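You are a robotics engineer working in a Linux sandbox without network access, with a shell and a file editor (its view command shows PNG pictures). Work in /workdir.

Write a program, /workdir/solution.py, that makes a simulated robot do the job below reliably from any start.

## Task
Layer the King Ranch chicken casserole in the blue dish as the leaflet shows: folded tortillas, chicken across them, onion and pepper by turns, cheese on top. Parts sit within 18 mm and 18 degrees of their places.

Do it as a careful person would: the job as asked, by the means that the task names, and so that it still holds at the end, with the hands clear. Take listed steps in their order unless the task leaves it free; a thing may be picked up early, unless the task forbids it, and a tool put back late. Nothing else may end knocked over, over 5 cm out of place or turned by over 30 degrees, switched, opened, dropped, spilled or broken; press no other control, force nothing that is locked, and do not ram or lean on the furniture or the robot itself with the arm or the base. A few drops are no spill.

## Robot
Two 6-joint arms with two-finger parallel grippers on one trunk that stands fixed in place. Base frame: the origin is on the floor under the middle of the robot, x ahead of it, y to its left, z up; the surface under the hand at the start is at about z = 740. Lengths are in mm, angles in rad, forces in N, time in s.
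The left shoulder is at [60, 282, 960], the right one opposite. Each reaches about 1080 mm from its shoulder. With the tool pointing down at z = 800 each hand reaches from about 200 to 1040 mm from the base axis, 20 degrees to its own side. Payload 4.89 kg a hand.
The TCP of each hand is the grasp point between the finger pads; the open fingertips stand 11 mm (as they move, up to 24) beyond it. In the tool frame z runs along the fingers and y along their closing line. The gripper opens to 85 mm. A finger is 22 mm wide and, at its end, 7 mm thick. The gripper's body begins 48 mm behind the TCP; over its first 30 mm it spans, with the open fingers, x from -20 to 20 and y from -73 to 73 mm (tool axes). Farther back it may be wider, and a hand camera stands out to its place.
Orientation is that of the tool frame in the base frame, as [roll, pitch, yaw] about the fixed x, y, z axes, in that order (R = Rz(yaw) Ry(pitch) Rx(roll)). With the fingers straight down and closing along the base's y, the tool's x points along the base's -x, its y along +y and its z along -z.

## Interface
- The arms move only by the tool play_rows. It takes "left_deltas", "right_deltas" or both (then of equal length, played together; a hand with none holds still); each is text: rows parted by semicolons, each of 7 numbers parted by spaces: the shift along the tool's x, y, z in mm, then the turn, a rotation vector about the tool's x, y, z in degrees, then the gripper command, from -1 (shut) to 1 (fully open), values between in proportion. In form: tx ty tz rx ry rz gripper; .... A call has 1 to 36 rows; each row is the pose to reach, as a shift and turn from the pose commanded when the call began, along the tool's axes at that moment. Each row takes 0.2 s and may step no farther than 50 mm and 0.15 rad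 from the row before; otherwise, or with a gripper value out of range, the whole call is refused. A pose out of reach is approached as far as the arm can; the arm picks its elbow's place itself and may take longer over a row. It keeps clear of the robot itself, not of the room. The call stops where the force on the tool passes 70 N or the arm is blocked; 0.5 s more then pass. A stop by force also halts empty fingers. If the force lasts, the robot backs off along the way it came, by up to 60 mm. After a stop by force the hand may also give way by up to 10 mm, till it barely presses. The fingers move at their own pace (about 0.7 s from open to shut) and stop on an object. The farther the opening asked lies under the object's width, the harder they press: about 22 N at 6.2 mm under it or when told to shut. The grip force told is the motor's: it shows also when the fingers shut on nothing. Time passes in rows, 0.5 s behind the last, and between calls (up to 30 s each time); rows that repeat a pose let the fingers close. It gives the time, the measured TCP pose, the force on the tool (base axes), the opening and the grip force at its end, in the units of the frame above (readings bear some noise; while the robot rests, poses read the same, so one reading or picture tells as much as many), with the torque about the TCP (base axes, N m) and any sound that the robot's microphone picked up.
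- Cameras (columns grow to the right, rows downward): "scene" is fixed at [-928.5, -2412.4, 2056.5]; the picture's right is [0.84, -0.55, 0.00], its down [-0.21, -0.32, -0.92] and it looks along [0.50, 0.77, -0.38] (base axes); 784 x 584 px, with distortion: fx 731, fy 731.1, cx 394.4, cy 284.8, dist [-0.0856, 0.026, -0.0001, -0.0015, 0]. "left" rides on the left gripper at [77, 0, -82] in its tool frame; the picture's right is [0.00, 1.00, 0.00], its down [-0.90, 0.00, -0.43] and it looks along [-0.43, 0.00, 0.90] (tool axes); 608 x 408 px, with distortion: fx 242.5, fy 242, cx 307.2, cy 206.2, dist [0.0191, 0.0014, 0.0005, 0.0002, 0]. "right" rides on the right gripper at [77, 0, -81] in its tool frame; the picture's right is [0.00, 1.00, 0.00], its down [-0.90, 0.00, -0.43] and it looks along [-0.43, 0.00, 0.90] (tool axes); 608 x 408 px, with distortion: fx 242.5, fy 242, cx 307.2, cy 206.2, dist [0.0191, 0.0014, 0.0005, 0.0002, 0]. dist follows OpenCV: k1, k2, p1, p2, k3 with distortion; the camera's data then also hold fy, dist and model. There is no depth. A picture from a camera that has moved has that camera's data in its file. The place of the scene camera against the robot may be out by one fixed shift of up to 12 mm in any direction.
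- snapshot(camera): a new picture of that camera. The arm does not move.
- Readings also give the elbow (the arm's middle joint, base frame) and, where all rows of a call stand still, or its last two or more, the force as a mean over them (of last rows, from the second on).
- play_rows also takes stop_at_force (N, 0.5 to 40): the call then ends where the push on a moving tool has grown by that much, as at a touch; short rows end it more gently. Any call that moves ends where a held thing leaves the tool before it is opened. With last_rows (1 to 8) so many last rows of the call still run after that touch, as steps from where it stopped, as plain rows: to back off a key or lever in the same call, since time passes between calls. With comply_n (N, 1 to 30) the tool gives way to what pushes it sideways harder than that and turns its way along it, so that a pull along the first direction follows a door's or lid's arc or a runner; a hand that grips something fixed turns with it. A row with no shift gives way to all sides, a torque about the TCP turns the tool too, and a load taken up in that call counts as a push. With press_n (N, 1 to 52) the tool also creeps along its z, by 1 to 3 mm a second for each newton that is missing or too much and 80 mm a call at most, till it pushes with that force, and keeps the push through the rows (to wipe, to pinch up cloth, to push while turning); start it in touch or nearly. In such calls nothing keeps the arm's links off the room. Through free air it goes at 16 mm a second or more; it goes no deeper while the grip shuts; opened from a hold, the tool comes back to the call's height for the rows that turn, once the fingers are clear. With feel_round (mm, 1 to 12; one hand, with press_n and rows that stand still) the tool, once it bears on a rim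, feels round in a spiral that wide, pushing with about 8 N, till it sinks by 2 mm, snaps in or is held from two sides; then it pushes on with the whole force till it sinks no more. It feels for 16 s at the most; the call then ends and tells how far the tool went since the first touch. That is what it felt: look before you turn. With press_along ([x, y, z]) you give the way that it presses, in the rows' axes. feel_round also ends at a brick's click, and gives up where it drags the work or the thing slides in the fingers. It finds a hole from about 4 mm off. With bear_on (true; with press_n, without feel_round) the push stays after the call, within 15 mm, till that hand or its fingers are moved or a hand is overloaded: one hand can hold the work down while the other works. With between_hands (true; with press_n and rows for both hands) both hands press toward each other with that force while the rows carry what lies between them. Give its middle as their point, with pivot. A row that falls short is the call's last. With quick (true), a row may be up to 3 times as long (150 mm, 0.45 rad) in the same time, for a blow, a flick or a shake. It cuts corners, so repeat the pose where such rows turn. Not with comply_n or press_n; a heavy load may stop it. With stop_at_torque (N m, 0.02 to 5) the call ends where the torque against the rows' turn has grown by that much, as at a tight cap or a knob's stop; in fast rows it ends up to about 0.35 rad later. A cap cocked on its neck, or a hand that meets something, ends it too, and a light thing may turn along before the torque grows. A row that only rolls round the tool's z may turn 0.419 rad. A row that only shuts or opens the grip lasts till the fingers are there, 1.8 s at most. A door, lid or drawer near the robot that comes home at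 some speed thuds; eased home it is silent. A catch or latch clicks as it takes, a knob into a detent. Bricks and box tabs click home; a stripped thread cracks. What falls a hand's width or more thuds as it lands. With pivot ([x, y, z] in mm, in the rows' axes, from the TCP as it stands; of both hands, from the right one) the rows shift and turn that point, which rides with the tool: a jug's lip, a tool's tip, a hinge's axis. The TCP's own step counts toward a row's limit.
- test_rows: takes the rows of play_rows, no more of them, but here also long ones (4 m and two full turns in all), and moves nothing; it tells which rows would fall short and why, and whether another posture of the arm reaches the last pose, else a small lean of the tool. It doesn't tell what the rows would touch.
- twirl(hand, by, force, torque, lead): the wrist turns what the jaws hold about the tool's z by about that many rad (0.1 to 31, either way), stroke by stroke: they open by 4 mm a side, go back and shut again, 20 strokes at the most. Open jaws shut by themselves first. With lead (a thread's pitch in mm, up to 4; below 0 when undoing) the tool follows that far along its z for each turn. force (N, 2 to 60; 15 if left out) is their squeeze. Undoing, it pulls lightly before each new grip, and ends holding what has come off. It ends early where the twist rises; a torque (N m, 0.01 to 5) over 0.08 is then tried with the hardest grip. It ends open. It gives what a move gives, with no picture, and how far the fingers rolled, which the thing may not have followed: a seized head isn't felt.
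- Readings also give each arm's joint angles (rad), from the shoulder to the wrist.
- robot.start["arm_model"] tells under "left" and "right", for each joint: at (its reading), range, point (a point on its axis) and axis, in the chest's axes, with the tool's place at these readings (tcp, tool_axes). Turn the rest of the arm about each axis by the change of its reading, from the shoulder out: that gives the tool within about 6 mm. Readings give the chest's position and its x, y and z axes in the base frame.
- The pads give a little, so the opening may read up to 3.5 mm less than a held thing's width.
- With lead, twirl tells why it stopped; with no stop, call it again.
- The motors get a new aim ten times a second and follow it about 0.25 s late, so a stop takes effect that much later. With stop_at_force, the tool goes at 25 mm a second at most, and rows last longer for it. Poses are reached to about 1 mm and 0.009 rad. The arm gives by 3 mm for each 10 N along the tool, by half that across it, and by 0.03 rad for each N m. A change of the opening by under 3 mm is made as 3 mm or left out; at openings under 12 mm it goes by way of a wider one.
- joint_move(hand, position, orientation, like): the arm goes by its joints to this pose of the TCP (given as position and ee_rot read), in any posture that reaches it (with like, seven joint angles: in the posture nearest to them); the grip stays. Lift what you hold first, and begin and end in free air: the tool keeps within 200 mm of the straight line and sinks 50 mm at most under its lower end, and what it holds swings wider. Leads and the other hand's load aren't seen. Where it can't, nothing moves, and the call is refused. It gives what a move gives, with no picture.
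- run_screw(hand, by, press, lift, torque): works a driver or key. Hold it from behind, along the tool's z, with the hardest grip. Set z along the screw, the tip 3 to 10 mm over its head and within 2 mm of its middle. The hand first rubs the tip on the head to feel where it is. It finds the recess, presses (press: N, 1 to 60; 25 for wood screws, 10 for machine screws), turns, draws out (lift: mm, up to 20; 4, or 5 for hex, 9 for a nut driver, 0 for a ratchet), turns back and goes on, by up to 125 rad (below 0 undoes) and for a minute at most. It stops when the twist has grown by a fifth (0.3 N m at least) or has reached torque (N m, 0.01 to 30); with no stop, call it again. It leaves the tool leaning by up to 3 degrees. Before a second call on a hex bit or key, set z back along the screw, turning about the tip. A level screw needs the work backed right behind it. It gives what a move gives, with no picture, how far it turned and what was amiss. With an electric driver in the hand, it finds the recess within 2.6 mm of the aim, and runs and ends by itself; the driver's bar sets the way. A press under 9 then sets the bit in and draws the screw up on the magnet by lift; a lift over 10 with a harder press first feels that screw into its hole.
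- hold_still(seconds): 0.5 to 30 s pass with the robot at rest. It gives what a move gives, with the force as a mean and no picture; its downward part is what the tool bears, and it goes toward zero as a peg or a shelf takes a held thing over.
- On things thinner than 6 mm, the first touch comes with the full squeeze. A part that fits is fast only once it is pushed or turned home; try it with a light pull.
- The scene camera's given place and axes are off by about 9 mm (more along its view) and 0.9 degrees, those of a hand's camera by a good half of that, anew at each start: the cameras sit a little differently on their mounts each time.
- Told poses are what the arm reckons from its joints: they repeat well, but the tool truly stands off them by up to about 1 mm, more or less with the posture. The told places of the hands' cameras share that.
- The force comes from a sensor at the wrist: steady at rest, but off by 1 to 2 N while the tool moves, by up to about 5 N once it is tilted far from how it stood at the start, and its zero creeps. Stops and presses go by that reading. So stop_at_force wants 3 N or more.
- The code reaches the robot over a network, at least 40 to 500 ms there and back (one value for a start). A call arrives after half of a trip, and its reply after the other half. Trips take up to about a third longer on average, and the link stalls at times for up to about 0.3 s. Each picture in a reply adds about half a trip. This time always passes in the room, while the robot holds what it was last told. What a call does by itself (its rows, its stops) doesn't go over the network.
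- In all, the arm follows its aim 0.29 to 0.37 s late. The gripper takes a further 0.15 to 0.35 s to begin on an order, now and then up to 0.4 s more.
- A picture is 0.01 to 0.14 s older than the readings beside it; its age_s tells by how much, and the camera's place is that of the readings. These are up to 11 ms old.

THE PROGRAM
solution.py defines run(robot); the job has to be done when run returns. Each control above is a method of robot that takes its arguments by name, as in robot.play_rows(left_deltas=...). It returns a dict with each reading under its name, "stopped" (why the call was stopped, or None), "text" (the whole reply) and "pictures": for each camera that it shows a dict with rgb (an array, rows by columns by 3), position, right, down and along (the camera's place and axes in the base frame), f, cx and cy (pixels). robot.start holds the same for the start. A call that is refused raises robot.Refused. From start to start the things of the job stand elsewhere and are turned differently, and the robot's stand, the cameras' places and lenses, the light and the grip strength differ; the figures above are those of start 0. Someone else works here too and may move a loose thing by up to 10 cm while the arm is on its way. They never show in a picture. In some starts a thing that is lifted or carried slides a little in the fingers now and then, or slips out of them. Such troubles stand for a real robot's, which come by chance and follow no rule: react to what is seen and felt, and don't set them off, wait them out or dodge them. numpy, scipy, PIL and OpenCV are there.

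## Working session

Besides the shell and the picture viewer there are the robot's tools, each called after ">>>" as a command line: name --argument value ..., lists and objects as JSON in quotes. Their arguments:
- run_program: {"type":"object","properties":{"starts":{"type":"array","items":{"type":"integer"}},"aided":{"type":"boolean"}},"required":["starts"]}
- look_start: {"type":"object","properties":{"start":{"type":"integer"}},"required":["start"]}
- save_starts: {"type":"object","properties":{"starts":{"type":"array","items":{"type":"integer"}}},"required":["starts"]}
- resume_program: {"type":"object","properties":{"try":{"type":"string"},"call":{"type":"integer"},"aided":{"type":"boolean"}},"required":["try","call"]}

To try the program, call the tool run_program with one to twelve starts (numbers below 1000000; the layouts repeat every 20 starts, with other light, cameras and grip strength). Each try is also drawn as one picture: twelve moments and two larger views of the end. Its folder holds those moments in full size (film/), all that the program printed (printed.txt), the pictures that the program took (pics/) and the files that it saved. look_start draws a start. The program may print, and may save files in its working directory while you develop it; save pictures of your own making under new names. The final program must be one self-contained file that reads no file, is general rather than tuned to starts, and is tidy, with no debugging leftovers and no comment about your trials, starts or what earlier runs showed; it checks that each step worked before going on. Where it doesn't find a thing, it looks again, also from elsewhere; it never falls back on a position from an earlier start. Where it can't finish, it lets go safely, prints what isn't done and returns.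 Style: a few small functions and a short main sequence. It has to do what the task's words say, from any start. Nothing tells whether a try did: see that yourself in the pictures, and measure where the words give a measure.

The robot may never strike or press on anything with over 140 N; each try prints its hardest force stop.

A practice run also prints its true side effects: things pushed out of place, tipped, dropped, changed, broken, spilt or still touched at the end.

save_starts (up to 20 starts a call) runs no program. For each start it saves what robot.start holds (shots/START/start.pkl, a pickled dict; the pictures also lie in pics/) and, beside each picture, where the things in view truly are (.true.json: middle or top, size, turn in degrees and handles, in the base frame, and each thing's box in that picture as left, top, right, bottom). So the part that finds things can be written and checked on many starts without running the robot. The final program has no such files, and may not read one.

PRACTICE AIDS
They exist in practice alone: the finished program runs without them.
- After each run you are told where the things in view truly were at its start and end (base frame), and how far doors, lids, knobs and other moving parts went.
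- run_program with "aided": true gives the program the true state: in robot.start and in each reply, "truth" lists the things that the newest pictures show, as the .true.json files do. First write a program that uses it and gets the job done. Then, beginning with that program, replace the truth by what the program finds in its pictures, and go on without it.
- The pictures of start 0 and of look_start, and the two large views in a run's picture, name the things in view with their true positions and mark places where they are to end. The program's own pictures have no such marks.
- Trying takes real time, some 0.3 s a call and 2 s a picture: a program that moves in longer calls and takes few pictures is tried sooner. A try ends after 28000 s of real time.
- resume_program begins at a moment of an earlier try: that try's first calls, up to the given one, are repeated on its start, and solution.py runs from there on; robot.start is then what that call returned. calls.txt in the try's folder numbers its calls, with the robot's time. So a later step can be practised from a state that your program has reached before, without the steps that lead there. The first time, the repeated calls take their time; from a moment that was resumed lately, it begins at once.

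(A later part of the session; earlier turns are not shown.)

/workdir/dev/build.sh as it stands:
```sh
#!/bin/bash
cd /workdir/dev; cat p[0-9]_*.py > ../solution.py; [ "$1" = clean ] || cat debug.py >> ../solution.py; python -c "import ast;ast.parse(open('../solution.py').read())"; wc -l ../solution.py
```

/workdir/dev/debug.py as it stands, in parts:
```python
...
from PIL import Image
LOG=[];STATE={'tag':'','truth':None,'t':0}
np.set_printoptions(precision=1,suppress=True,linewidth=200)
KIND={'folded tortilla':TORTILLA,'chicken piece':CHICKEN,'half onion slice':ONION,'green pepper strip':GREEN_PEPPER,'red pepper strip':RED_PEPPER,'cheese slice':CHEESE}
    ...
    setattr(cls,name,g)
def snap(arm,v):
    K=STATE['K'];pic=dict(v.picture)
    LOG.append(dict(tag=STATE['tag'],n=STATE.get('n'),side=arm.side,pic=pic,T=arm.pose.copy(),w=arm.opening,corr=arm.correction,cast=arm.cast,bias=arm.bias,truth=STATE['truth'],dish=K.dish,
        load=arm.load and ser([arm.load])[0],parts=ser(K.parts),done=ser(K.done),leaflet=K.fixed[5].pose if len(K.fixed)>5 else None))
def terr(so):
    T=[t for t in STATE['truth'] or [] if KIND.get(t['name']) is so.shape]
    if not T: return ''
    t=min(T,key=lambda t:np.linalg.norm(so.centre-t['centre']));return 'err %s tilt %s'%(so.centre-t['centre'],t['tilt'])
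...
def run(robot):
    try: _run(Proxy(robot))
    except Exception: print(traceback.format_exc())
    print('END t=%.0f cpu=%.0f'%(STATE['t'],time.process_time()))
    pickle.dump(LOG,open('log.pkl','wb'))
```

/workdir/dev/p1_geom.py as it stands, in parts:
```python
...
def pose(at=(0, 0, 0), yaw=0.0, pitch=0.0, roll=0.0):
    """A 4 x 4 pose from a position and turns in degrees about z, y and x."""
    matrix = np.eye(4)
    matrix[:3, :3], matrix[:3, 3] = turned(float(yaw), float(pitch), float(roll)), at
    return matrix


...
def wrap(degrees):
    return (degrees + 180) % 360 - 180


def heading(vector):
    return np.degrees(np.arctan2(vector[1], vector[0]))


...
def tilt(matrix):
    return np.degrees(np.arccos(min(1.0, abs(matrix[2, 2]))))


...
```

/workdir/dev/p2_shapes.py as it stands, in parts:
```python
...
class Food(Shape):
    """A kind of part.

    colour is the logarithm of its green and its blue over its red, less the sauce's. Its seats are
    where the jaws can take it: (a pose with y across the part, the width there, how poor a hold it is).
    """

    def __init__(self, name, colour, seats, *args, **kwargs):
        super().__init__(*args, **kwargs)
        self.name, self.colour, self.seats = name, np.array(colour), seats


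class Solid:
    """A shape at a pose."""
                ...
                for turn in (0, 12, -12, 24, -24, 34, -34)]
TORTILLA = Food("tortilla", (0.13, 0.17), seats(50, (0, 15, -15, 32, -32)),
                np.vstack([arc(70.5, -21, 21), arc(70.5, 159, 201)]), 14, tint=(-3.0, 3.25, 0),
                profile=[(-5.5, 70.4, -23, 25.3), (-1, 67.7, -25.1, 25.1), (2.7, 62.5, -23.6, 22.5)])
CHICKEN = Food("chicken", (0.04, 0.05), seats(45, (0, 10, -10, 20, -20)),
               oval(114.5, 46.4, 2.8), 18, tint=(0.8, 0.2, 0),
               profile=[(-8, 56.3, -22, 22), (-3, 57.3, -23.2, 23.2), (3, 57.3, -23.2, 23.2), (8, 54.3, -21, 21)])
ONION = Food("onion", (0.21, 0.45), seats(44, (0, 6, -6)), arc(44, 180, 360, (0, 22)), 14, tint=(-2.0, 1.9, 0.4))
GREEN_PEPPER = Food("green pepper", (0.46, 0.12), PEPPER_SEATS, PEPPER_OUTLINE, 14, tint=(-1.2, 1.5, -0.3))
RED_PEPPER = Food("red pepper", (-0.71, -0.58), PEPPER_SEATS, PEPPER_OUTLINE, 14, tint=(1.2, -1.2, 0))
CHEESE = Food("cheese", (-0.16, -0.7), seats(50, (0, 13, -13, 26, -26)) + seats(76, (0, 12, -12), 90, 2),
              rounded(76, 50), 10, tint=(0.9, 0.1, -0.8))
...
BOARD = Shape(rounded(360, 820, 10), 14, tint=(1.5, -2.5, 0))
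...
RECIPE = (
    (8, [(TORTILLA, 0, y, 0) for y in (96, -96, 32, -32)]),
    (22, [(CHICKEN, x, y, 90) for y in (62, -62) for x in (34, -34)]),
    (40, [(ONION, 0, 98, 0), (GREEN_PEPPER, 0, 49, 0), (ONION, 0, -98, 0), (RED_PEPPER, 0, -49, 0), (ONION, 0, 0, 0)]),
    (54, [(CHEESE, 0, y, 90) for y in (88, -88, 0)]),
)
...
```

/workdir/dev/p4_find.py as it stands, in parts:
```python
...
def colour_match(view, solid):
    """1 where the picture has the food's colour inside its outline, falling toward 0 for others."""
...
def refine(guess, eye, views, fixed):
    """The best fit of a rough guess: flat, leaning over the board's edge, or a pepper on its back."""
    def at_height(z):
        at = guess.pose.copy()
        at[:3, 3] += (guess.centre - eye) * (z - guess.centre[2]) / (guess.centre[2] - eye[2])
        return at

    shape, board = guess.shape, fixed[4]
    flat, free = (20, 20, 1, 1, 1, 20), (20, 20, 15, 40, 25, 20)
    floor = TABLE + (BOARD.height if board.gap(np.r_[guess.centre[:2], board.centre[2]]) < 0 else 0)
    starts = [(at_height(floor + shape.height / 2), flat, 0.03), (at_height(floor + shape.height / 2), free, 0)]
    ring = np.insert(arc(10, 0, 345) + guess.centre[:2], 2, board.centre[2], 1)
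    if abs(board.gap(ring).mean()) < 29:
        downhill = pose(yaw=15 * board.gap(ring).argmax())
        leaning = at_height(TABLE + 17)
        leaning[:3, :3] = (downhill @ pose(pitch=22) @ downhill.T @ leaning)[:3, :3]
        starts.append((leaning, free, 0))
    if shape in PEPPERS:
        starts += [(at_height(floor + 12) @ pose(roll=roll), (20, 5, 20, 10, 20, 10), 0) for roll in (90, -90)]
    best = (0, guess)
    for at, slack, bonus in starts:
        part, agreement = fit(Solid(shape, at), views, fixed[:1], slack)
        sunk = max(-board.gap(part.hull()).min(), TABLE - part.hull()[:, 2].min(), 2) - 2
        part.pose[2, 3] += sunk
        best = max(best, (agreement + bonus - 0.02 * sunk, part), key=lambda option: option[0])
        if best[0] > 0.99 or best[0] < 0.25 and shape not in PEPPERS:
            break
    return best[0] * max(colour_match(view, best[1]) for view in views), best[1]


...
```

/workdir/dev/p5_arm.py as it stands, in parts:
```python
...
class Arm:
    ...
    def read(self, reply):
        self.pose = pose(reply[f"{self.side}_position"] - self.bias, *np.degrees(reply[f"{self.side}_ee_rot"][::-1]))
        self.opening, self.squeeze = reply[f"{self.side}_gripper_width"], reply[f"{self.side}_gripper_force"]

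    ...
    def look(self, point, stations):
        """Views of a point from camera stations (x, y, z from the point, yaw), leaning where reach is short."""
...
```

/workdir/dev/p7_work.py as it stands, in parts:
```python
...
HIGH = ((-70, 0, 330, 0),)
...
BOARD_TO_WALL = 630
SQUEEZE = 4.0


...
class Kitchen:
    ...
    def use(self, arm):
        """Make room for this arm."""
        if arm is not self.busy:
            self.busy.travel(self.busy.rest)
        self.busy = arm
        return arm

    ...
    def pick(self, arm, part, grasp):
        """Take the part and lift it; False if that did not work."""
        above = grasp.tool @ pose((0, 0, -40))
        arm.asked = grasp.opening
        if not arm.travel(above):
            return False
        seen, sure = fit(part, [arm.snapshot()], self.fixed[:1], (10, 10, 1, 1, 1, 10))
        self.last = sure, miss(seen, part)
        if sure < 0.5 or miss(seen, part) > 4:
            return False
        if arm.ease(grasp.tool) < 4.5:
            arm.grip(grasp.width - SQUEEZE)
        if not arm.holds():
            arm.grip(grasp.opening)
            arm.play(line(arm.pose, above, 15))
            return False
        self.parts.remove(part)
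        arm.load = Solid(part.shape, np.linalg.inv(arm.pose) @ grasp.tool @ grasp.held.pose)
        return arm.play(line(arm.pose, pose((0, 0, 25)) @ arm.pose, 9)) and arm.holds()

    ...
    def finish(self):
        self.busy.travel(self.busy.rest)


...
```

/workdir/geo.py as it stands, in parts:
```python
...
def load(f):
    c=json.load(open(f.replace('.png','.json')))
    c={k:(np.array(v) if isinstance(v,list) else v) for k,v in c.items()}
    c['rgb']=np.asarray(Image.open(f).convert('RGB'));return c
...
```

View /tmp/hand.png

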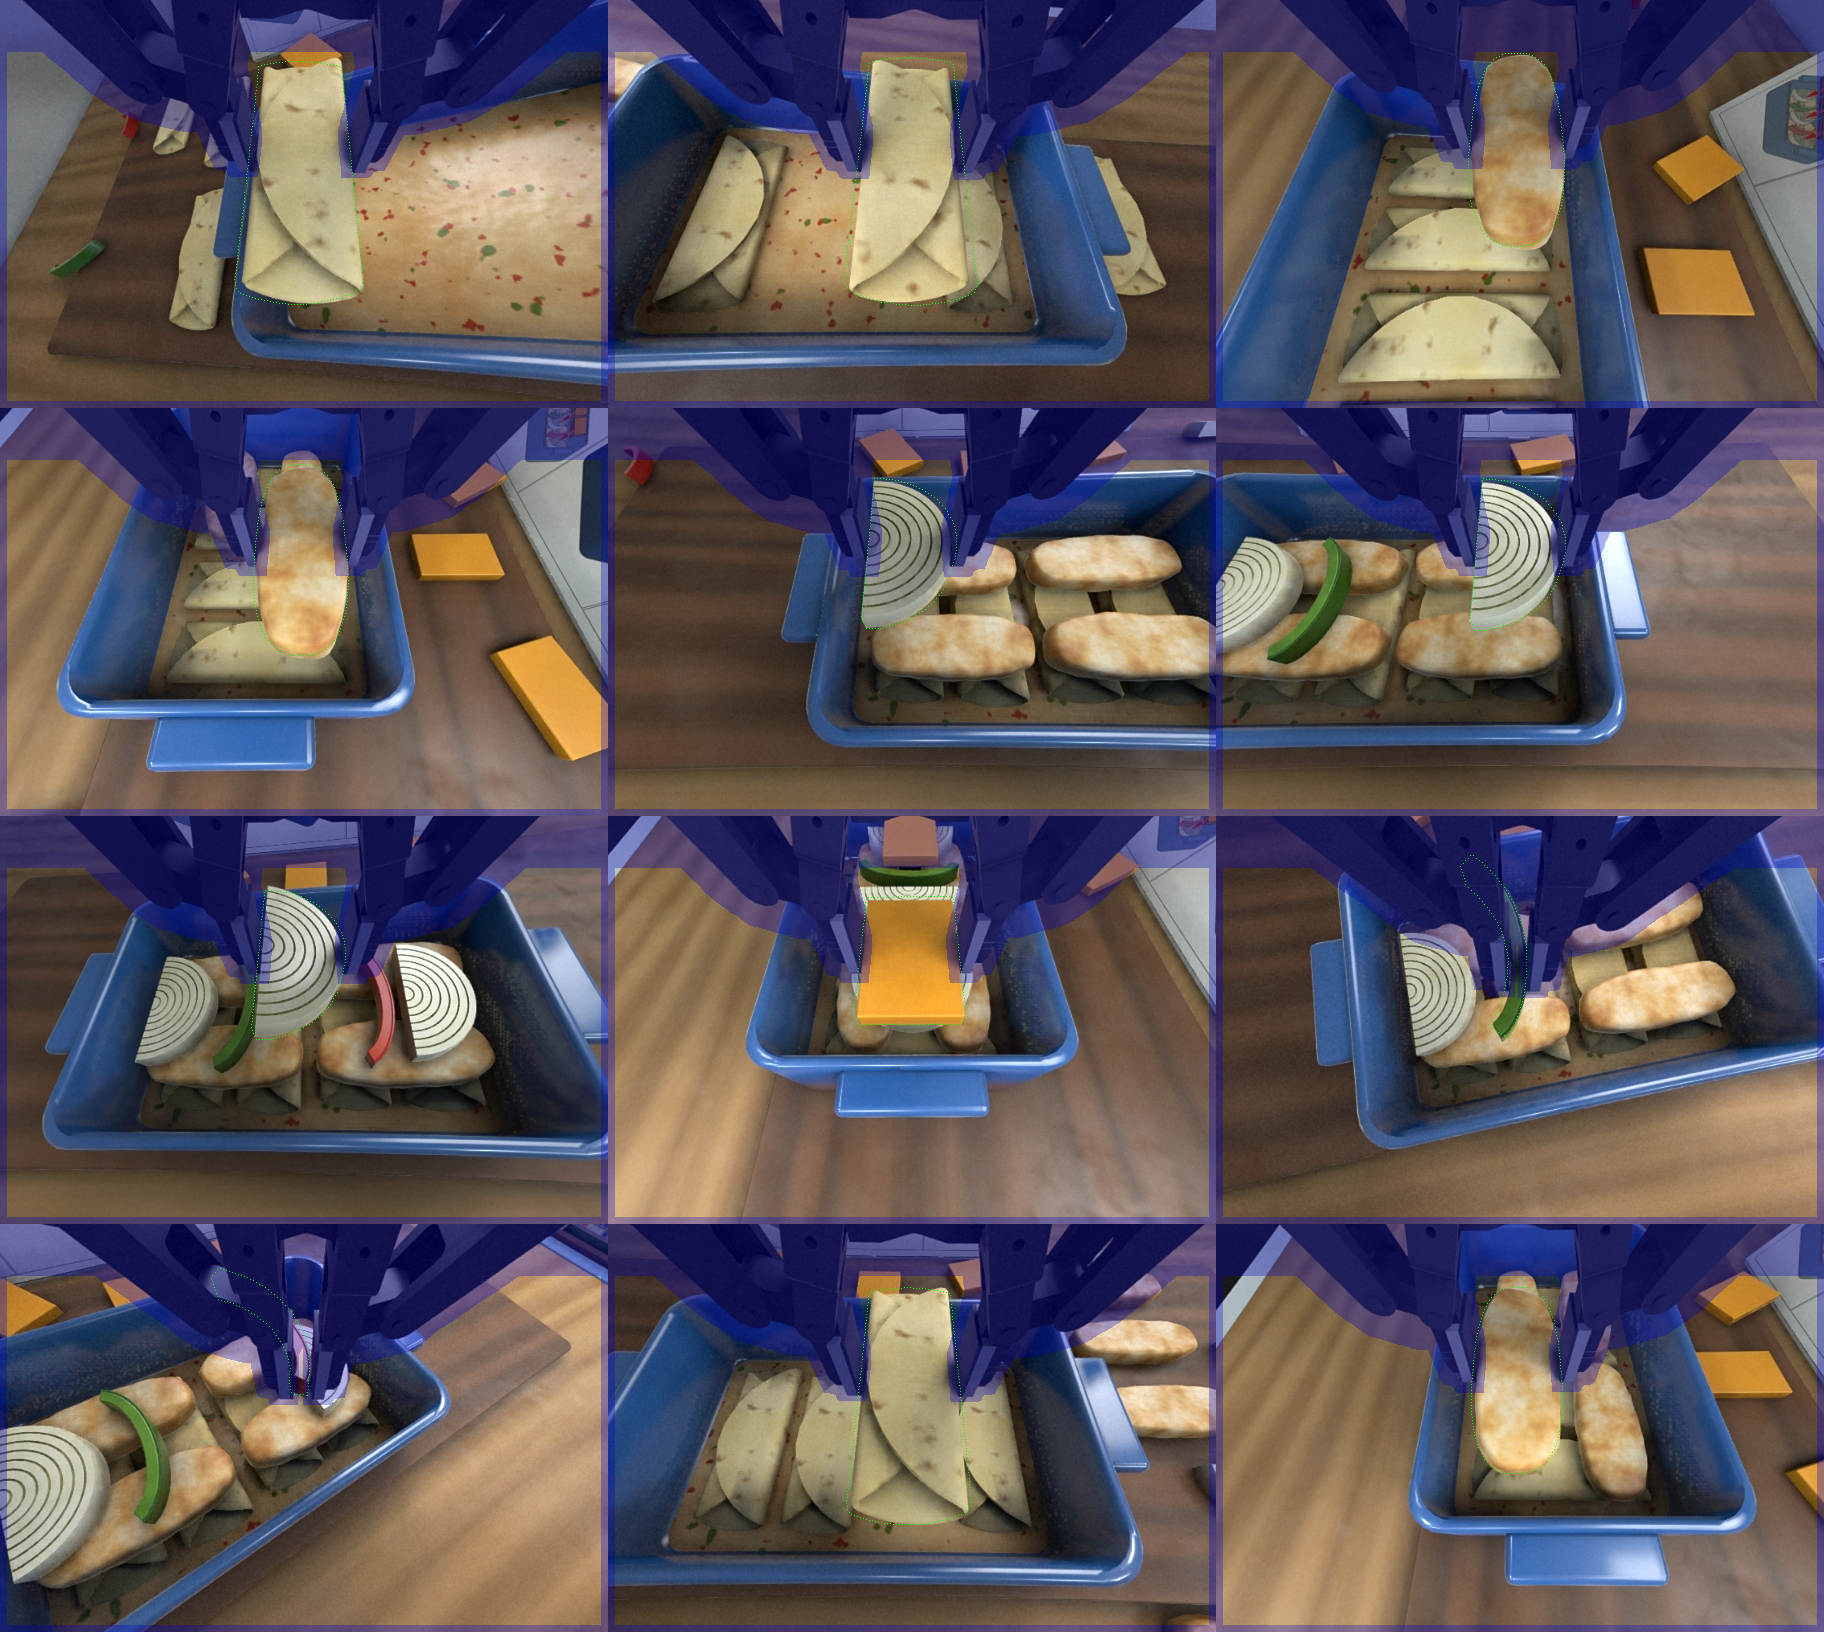

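View /tmp/dish.png

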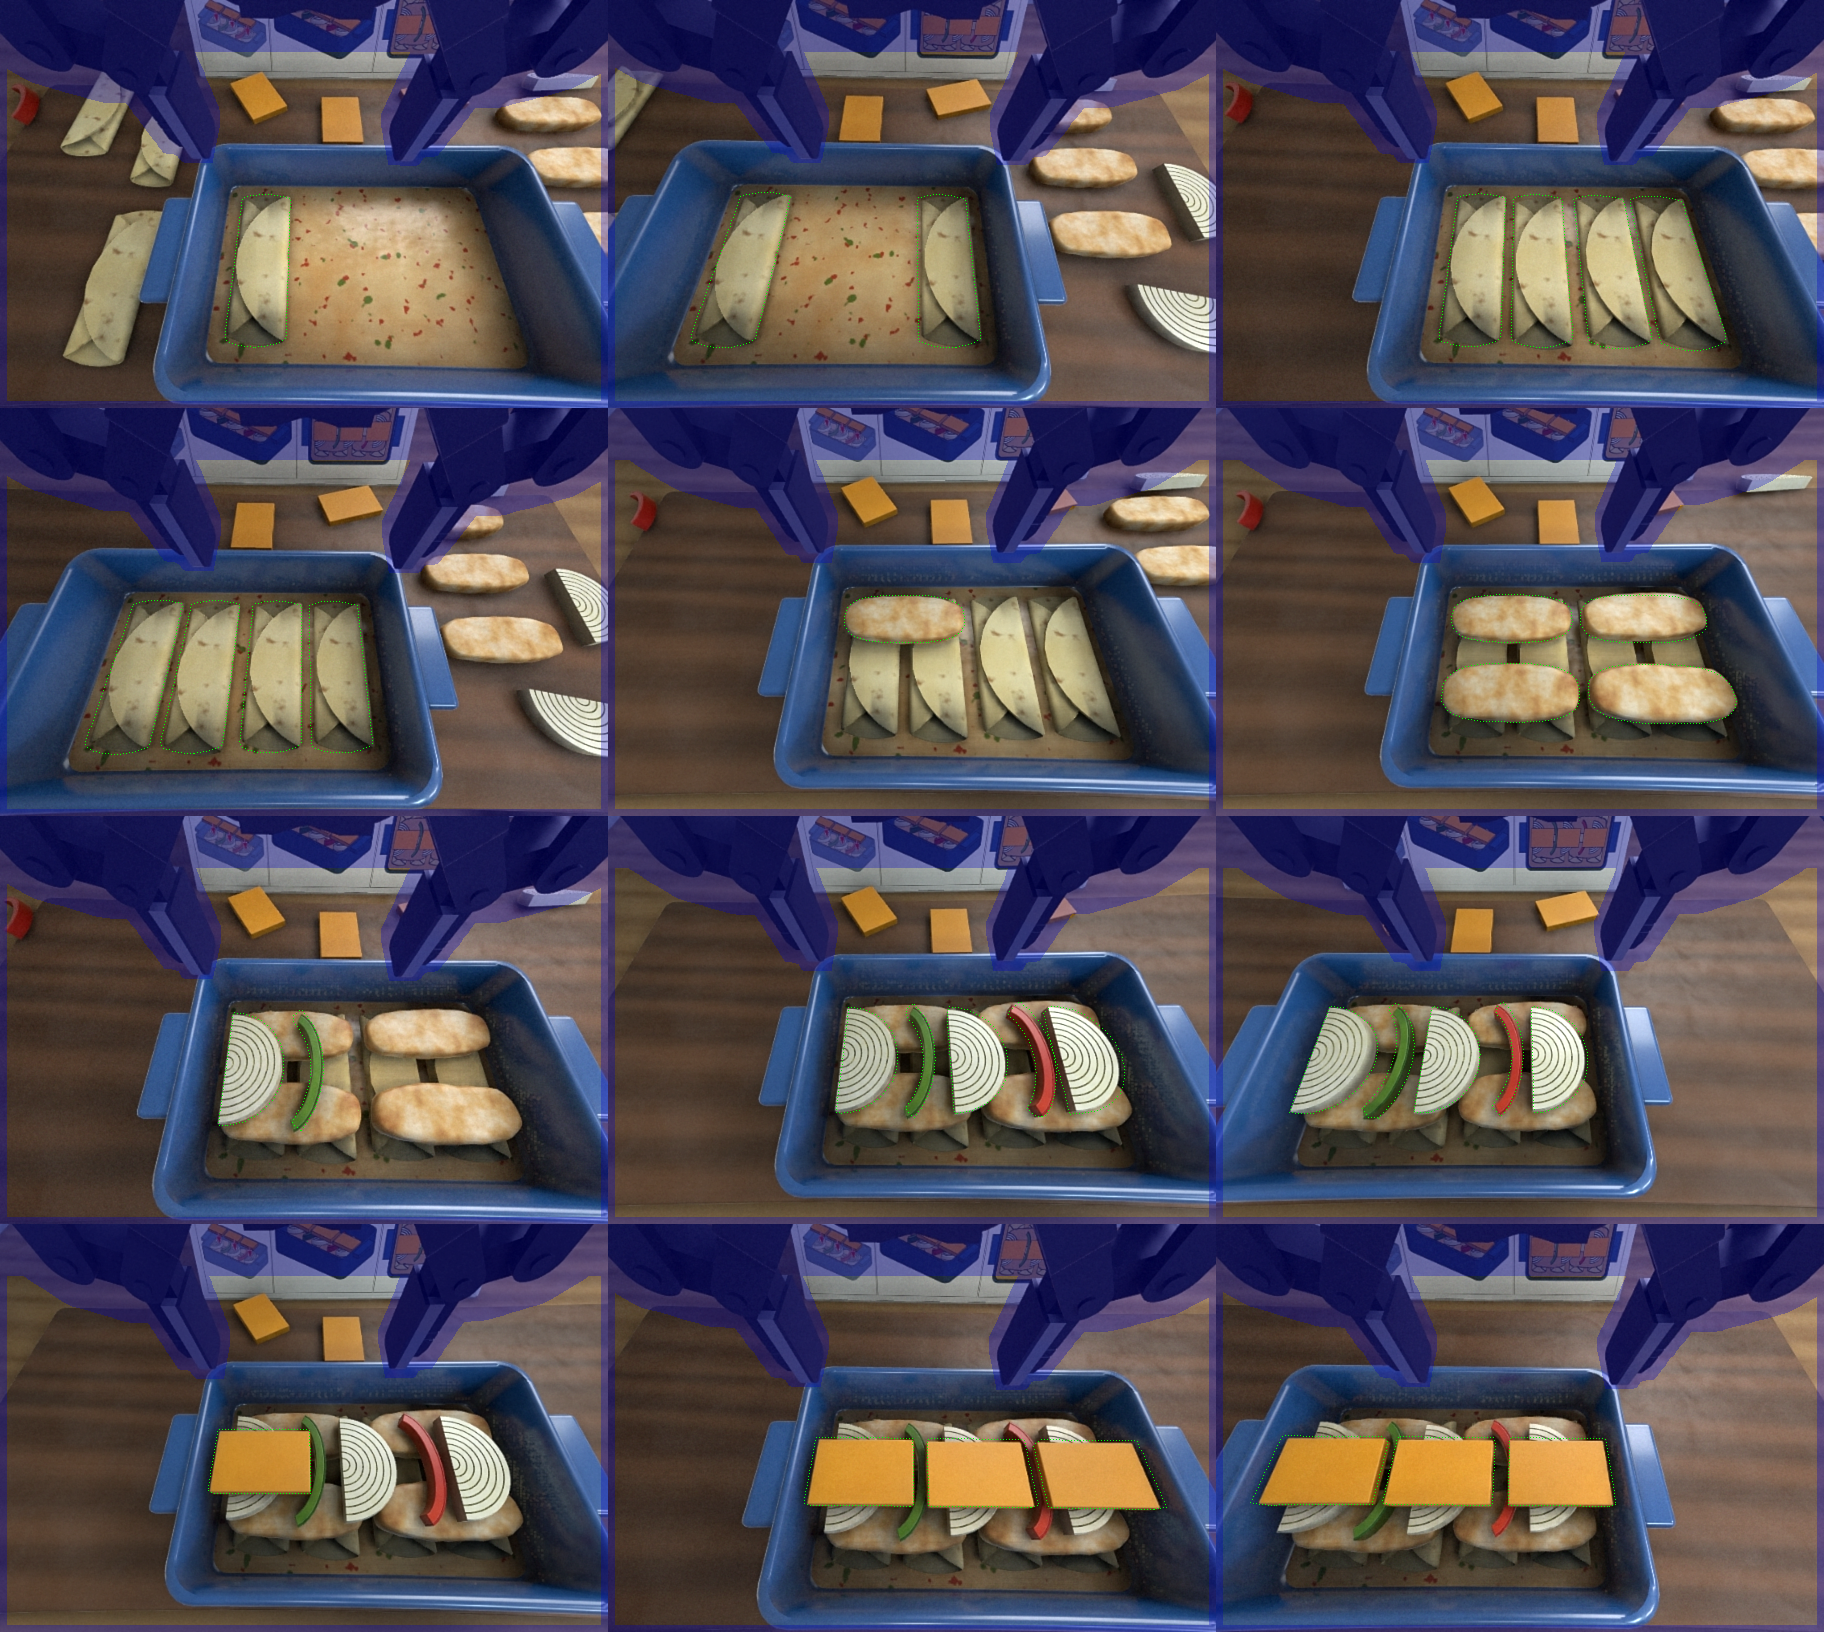

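```bash
cd /workdir/dev; python - <<'E'
import re
s=open('debug.py').read()
s=s.replace("LOG=[];STATE=","import builtins\nOUT=open('log.txt','w')\ndef print(*a): builtins.print(*a,file=OUT,flush=True)\nLOG=[];STATE=")
s=s.replace("""def snap(arm,v):
""","""def snap(arm,v):
    if arm.load and STATE['truth']:
        so=Solid(arm.load.shape,arm.pose@arm.load.pose);T=[t for t in STATE['truth'] if KIND.get(t['name']) is so.shape]
        if T:
            t=min(T,key=lambda t:np.linalg.norm(so.centre-t['centre']));e=(t['centre']-so.centre)@arm.pose[:3,:3]
            print('   inhand err',e,'yaw %.0f'%wrap(2*(t['yaw']+(0 if so.shape in(CHICKEN,CHEESE) else 90)-heading(so.pose[:3,0]))).__mul__(.5),'tilt',t['tilt'],'%.0f'%tilt(so.pose),'SLID' if np.linalg.norm(e)>4 else '')
""")
s=s.replace("""    except Exception: print(traceback.format_exc())
""","""    except Exception: print(traceback.format_exc())
    K=STATE['K']
    try:
        K.use(K.busy).look(K.dish[:3,3],HIGH);K.finish()
        T=[t for t in STATE['truth'] or [] if t['name'] in KIND];bad=[];worst=0
        for h,layer in RECIPE:
            for sh,x,y,yaw in layer:
                pl=K.dish@pose((x,y,h+sh.height/2),yaw);c=[t for t in T if KIND[t['name']] is sh]
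                if not c: bad.append(sh.name);continue
                t=min(c,key=lambda t:np.linalg.norm(pl[:3,3]-t['centre']));d=np.linalg.norm(pl[:3,3]-t['centre'])
                a=wrap(t['yaw']+90);a=wrap(2*a)/2 if sh in(CHICKEN,CHEESE) else a
                if max(d,abs(a),t['tilt'])>12: bad.append('%s %.0f %.0f %.0f'%(sh.name,d,a,t['tilt']))
                worst=max(worst,d,abs(a),t['tilt'])
        print('RESULT worst %.0f'%worst,bad)
    except Exception: print(traceback.format_exc())
""")
open('debug.py','w').write(s)
s=open('p2_shapes.py').read()
s=s.replace('''    where the jaws can take it: (a pose with y across the part, the width there, how poor a hold it is).
    """

    def __init__(self, name, colour, seats, *args, **kwargs):
        super().__init__(*args, **kwargs)
        self.name, self.colour, self.seats = name, np.array(colour), seats
''','''    where the jaws can take it: (a pose with y across the part, the width there, how poor a hold it is).
    The jaws close by pinch under that width, which gives a gentle grip of about 6 N.
    """

    def __init__(self, name, colour, pinch, seats, *args, **kwargs):
        super().__init__(*args, **kwargs)
        self.name, self.colour, self.pinch, self.seats = name, np.array(colour), pinch, seats
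''')
for a,b in (('"tortilla", (0.13, 0.17),','4'),('"chicken", (0.04, 0.05),','3.5'),('"onion", (0.21, 0.45),','3.2'),('"green pepper", (0.46, 0.12),','2'),('"red pepper", (-0.71, -0.58),','2'),('"cheese", (-0.16, -0.7),','2.5')):
    assert a in s; s=s.replace(a,a+' '+b+',')
open('p2_shapes.py','w').write(s)
s=open('p7_work.py').read()
s=s.replace("SQUEEZE = 4.0\n","").replace("grasp.width - SQUEEZE","grasp.width - part.shape.pinch")
open('p7_work.py','w').write(s)
s=open('p4_find.py').read()
s=s.replace('''    return best[0] * max(colour_match(view, best[1]) for view in views), best[1]
''','''    sure, part = best
    if tilt(part.pose) > 55 and (part.centre - board.centre) / BOARD.extent ** 2 @ part.pose[:3, 2] < 0:
        part.pose = part.pose @ pose(pitch=180)
    return sure * max(colour_match(view, part) for view in views), part
''')
open('p4_find.py','w').write(s)
E
./build.sh
```

```text
1044 ../solution.py
```

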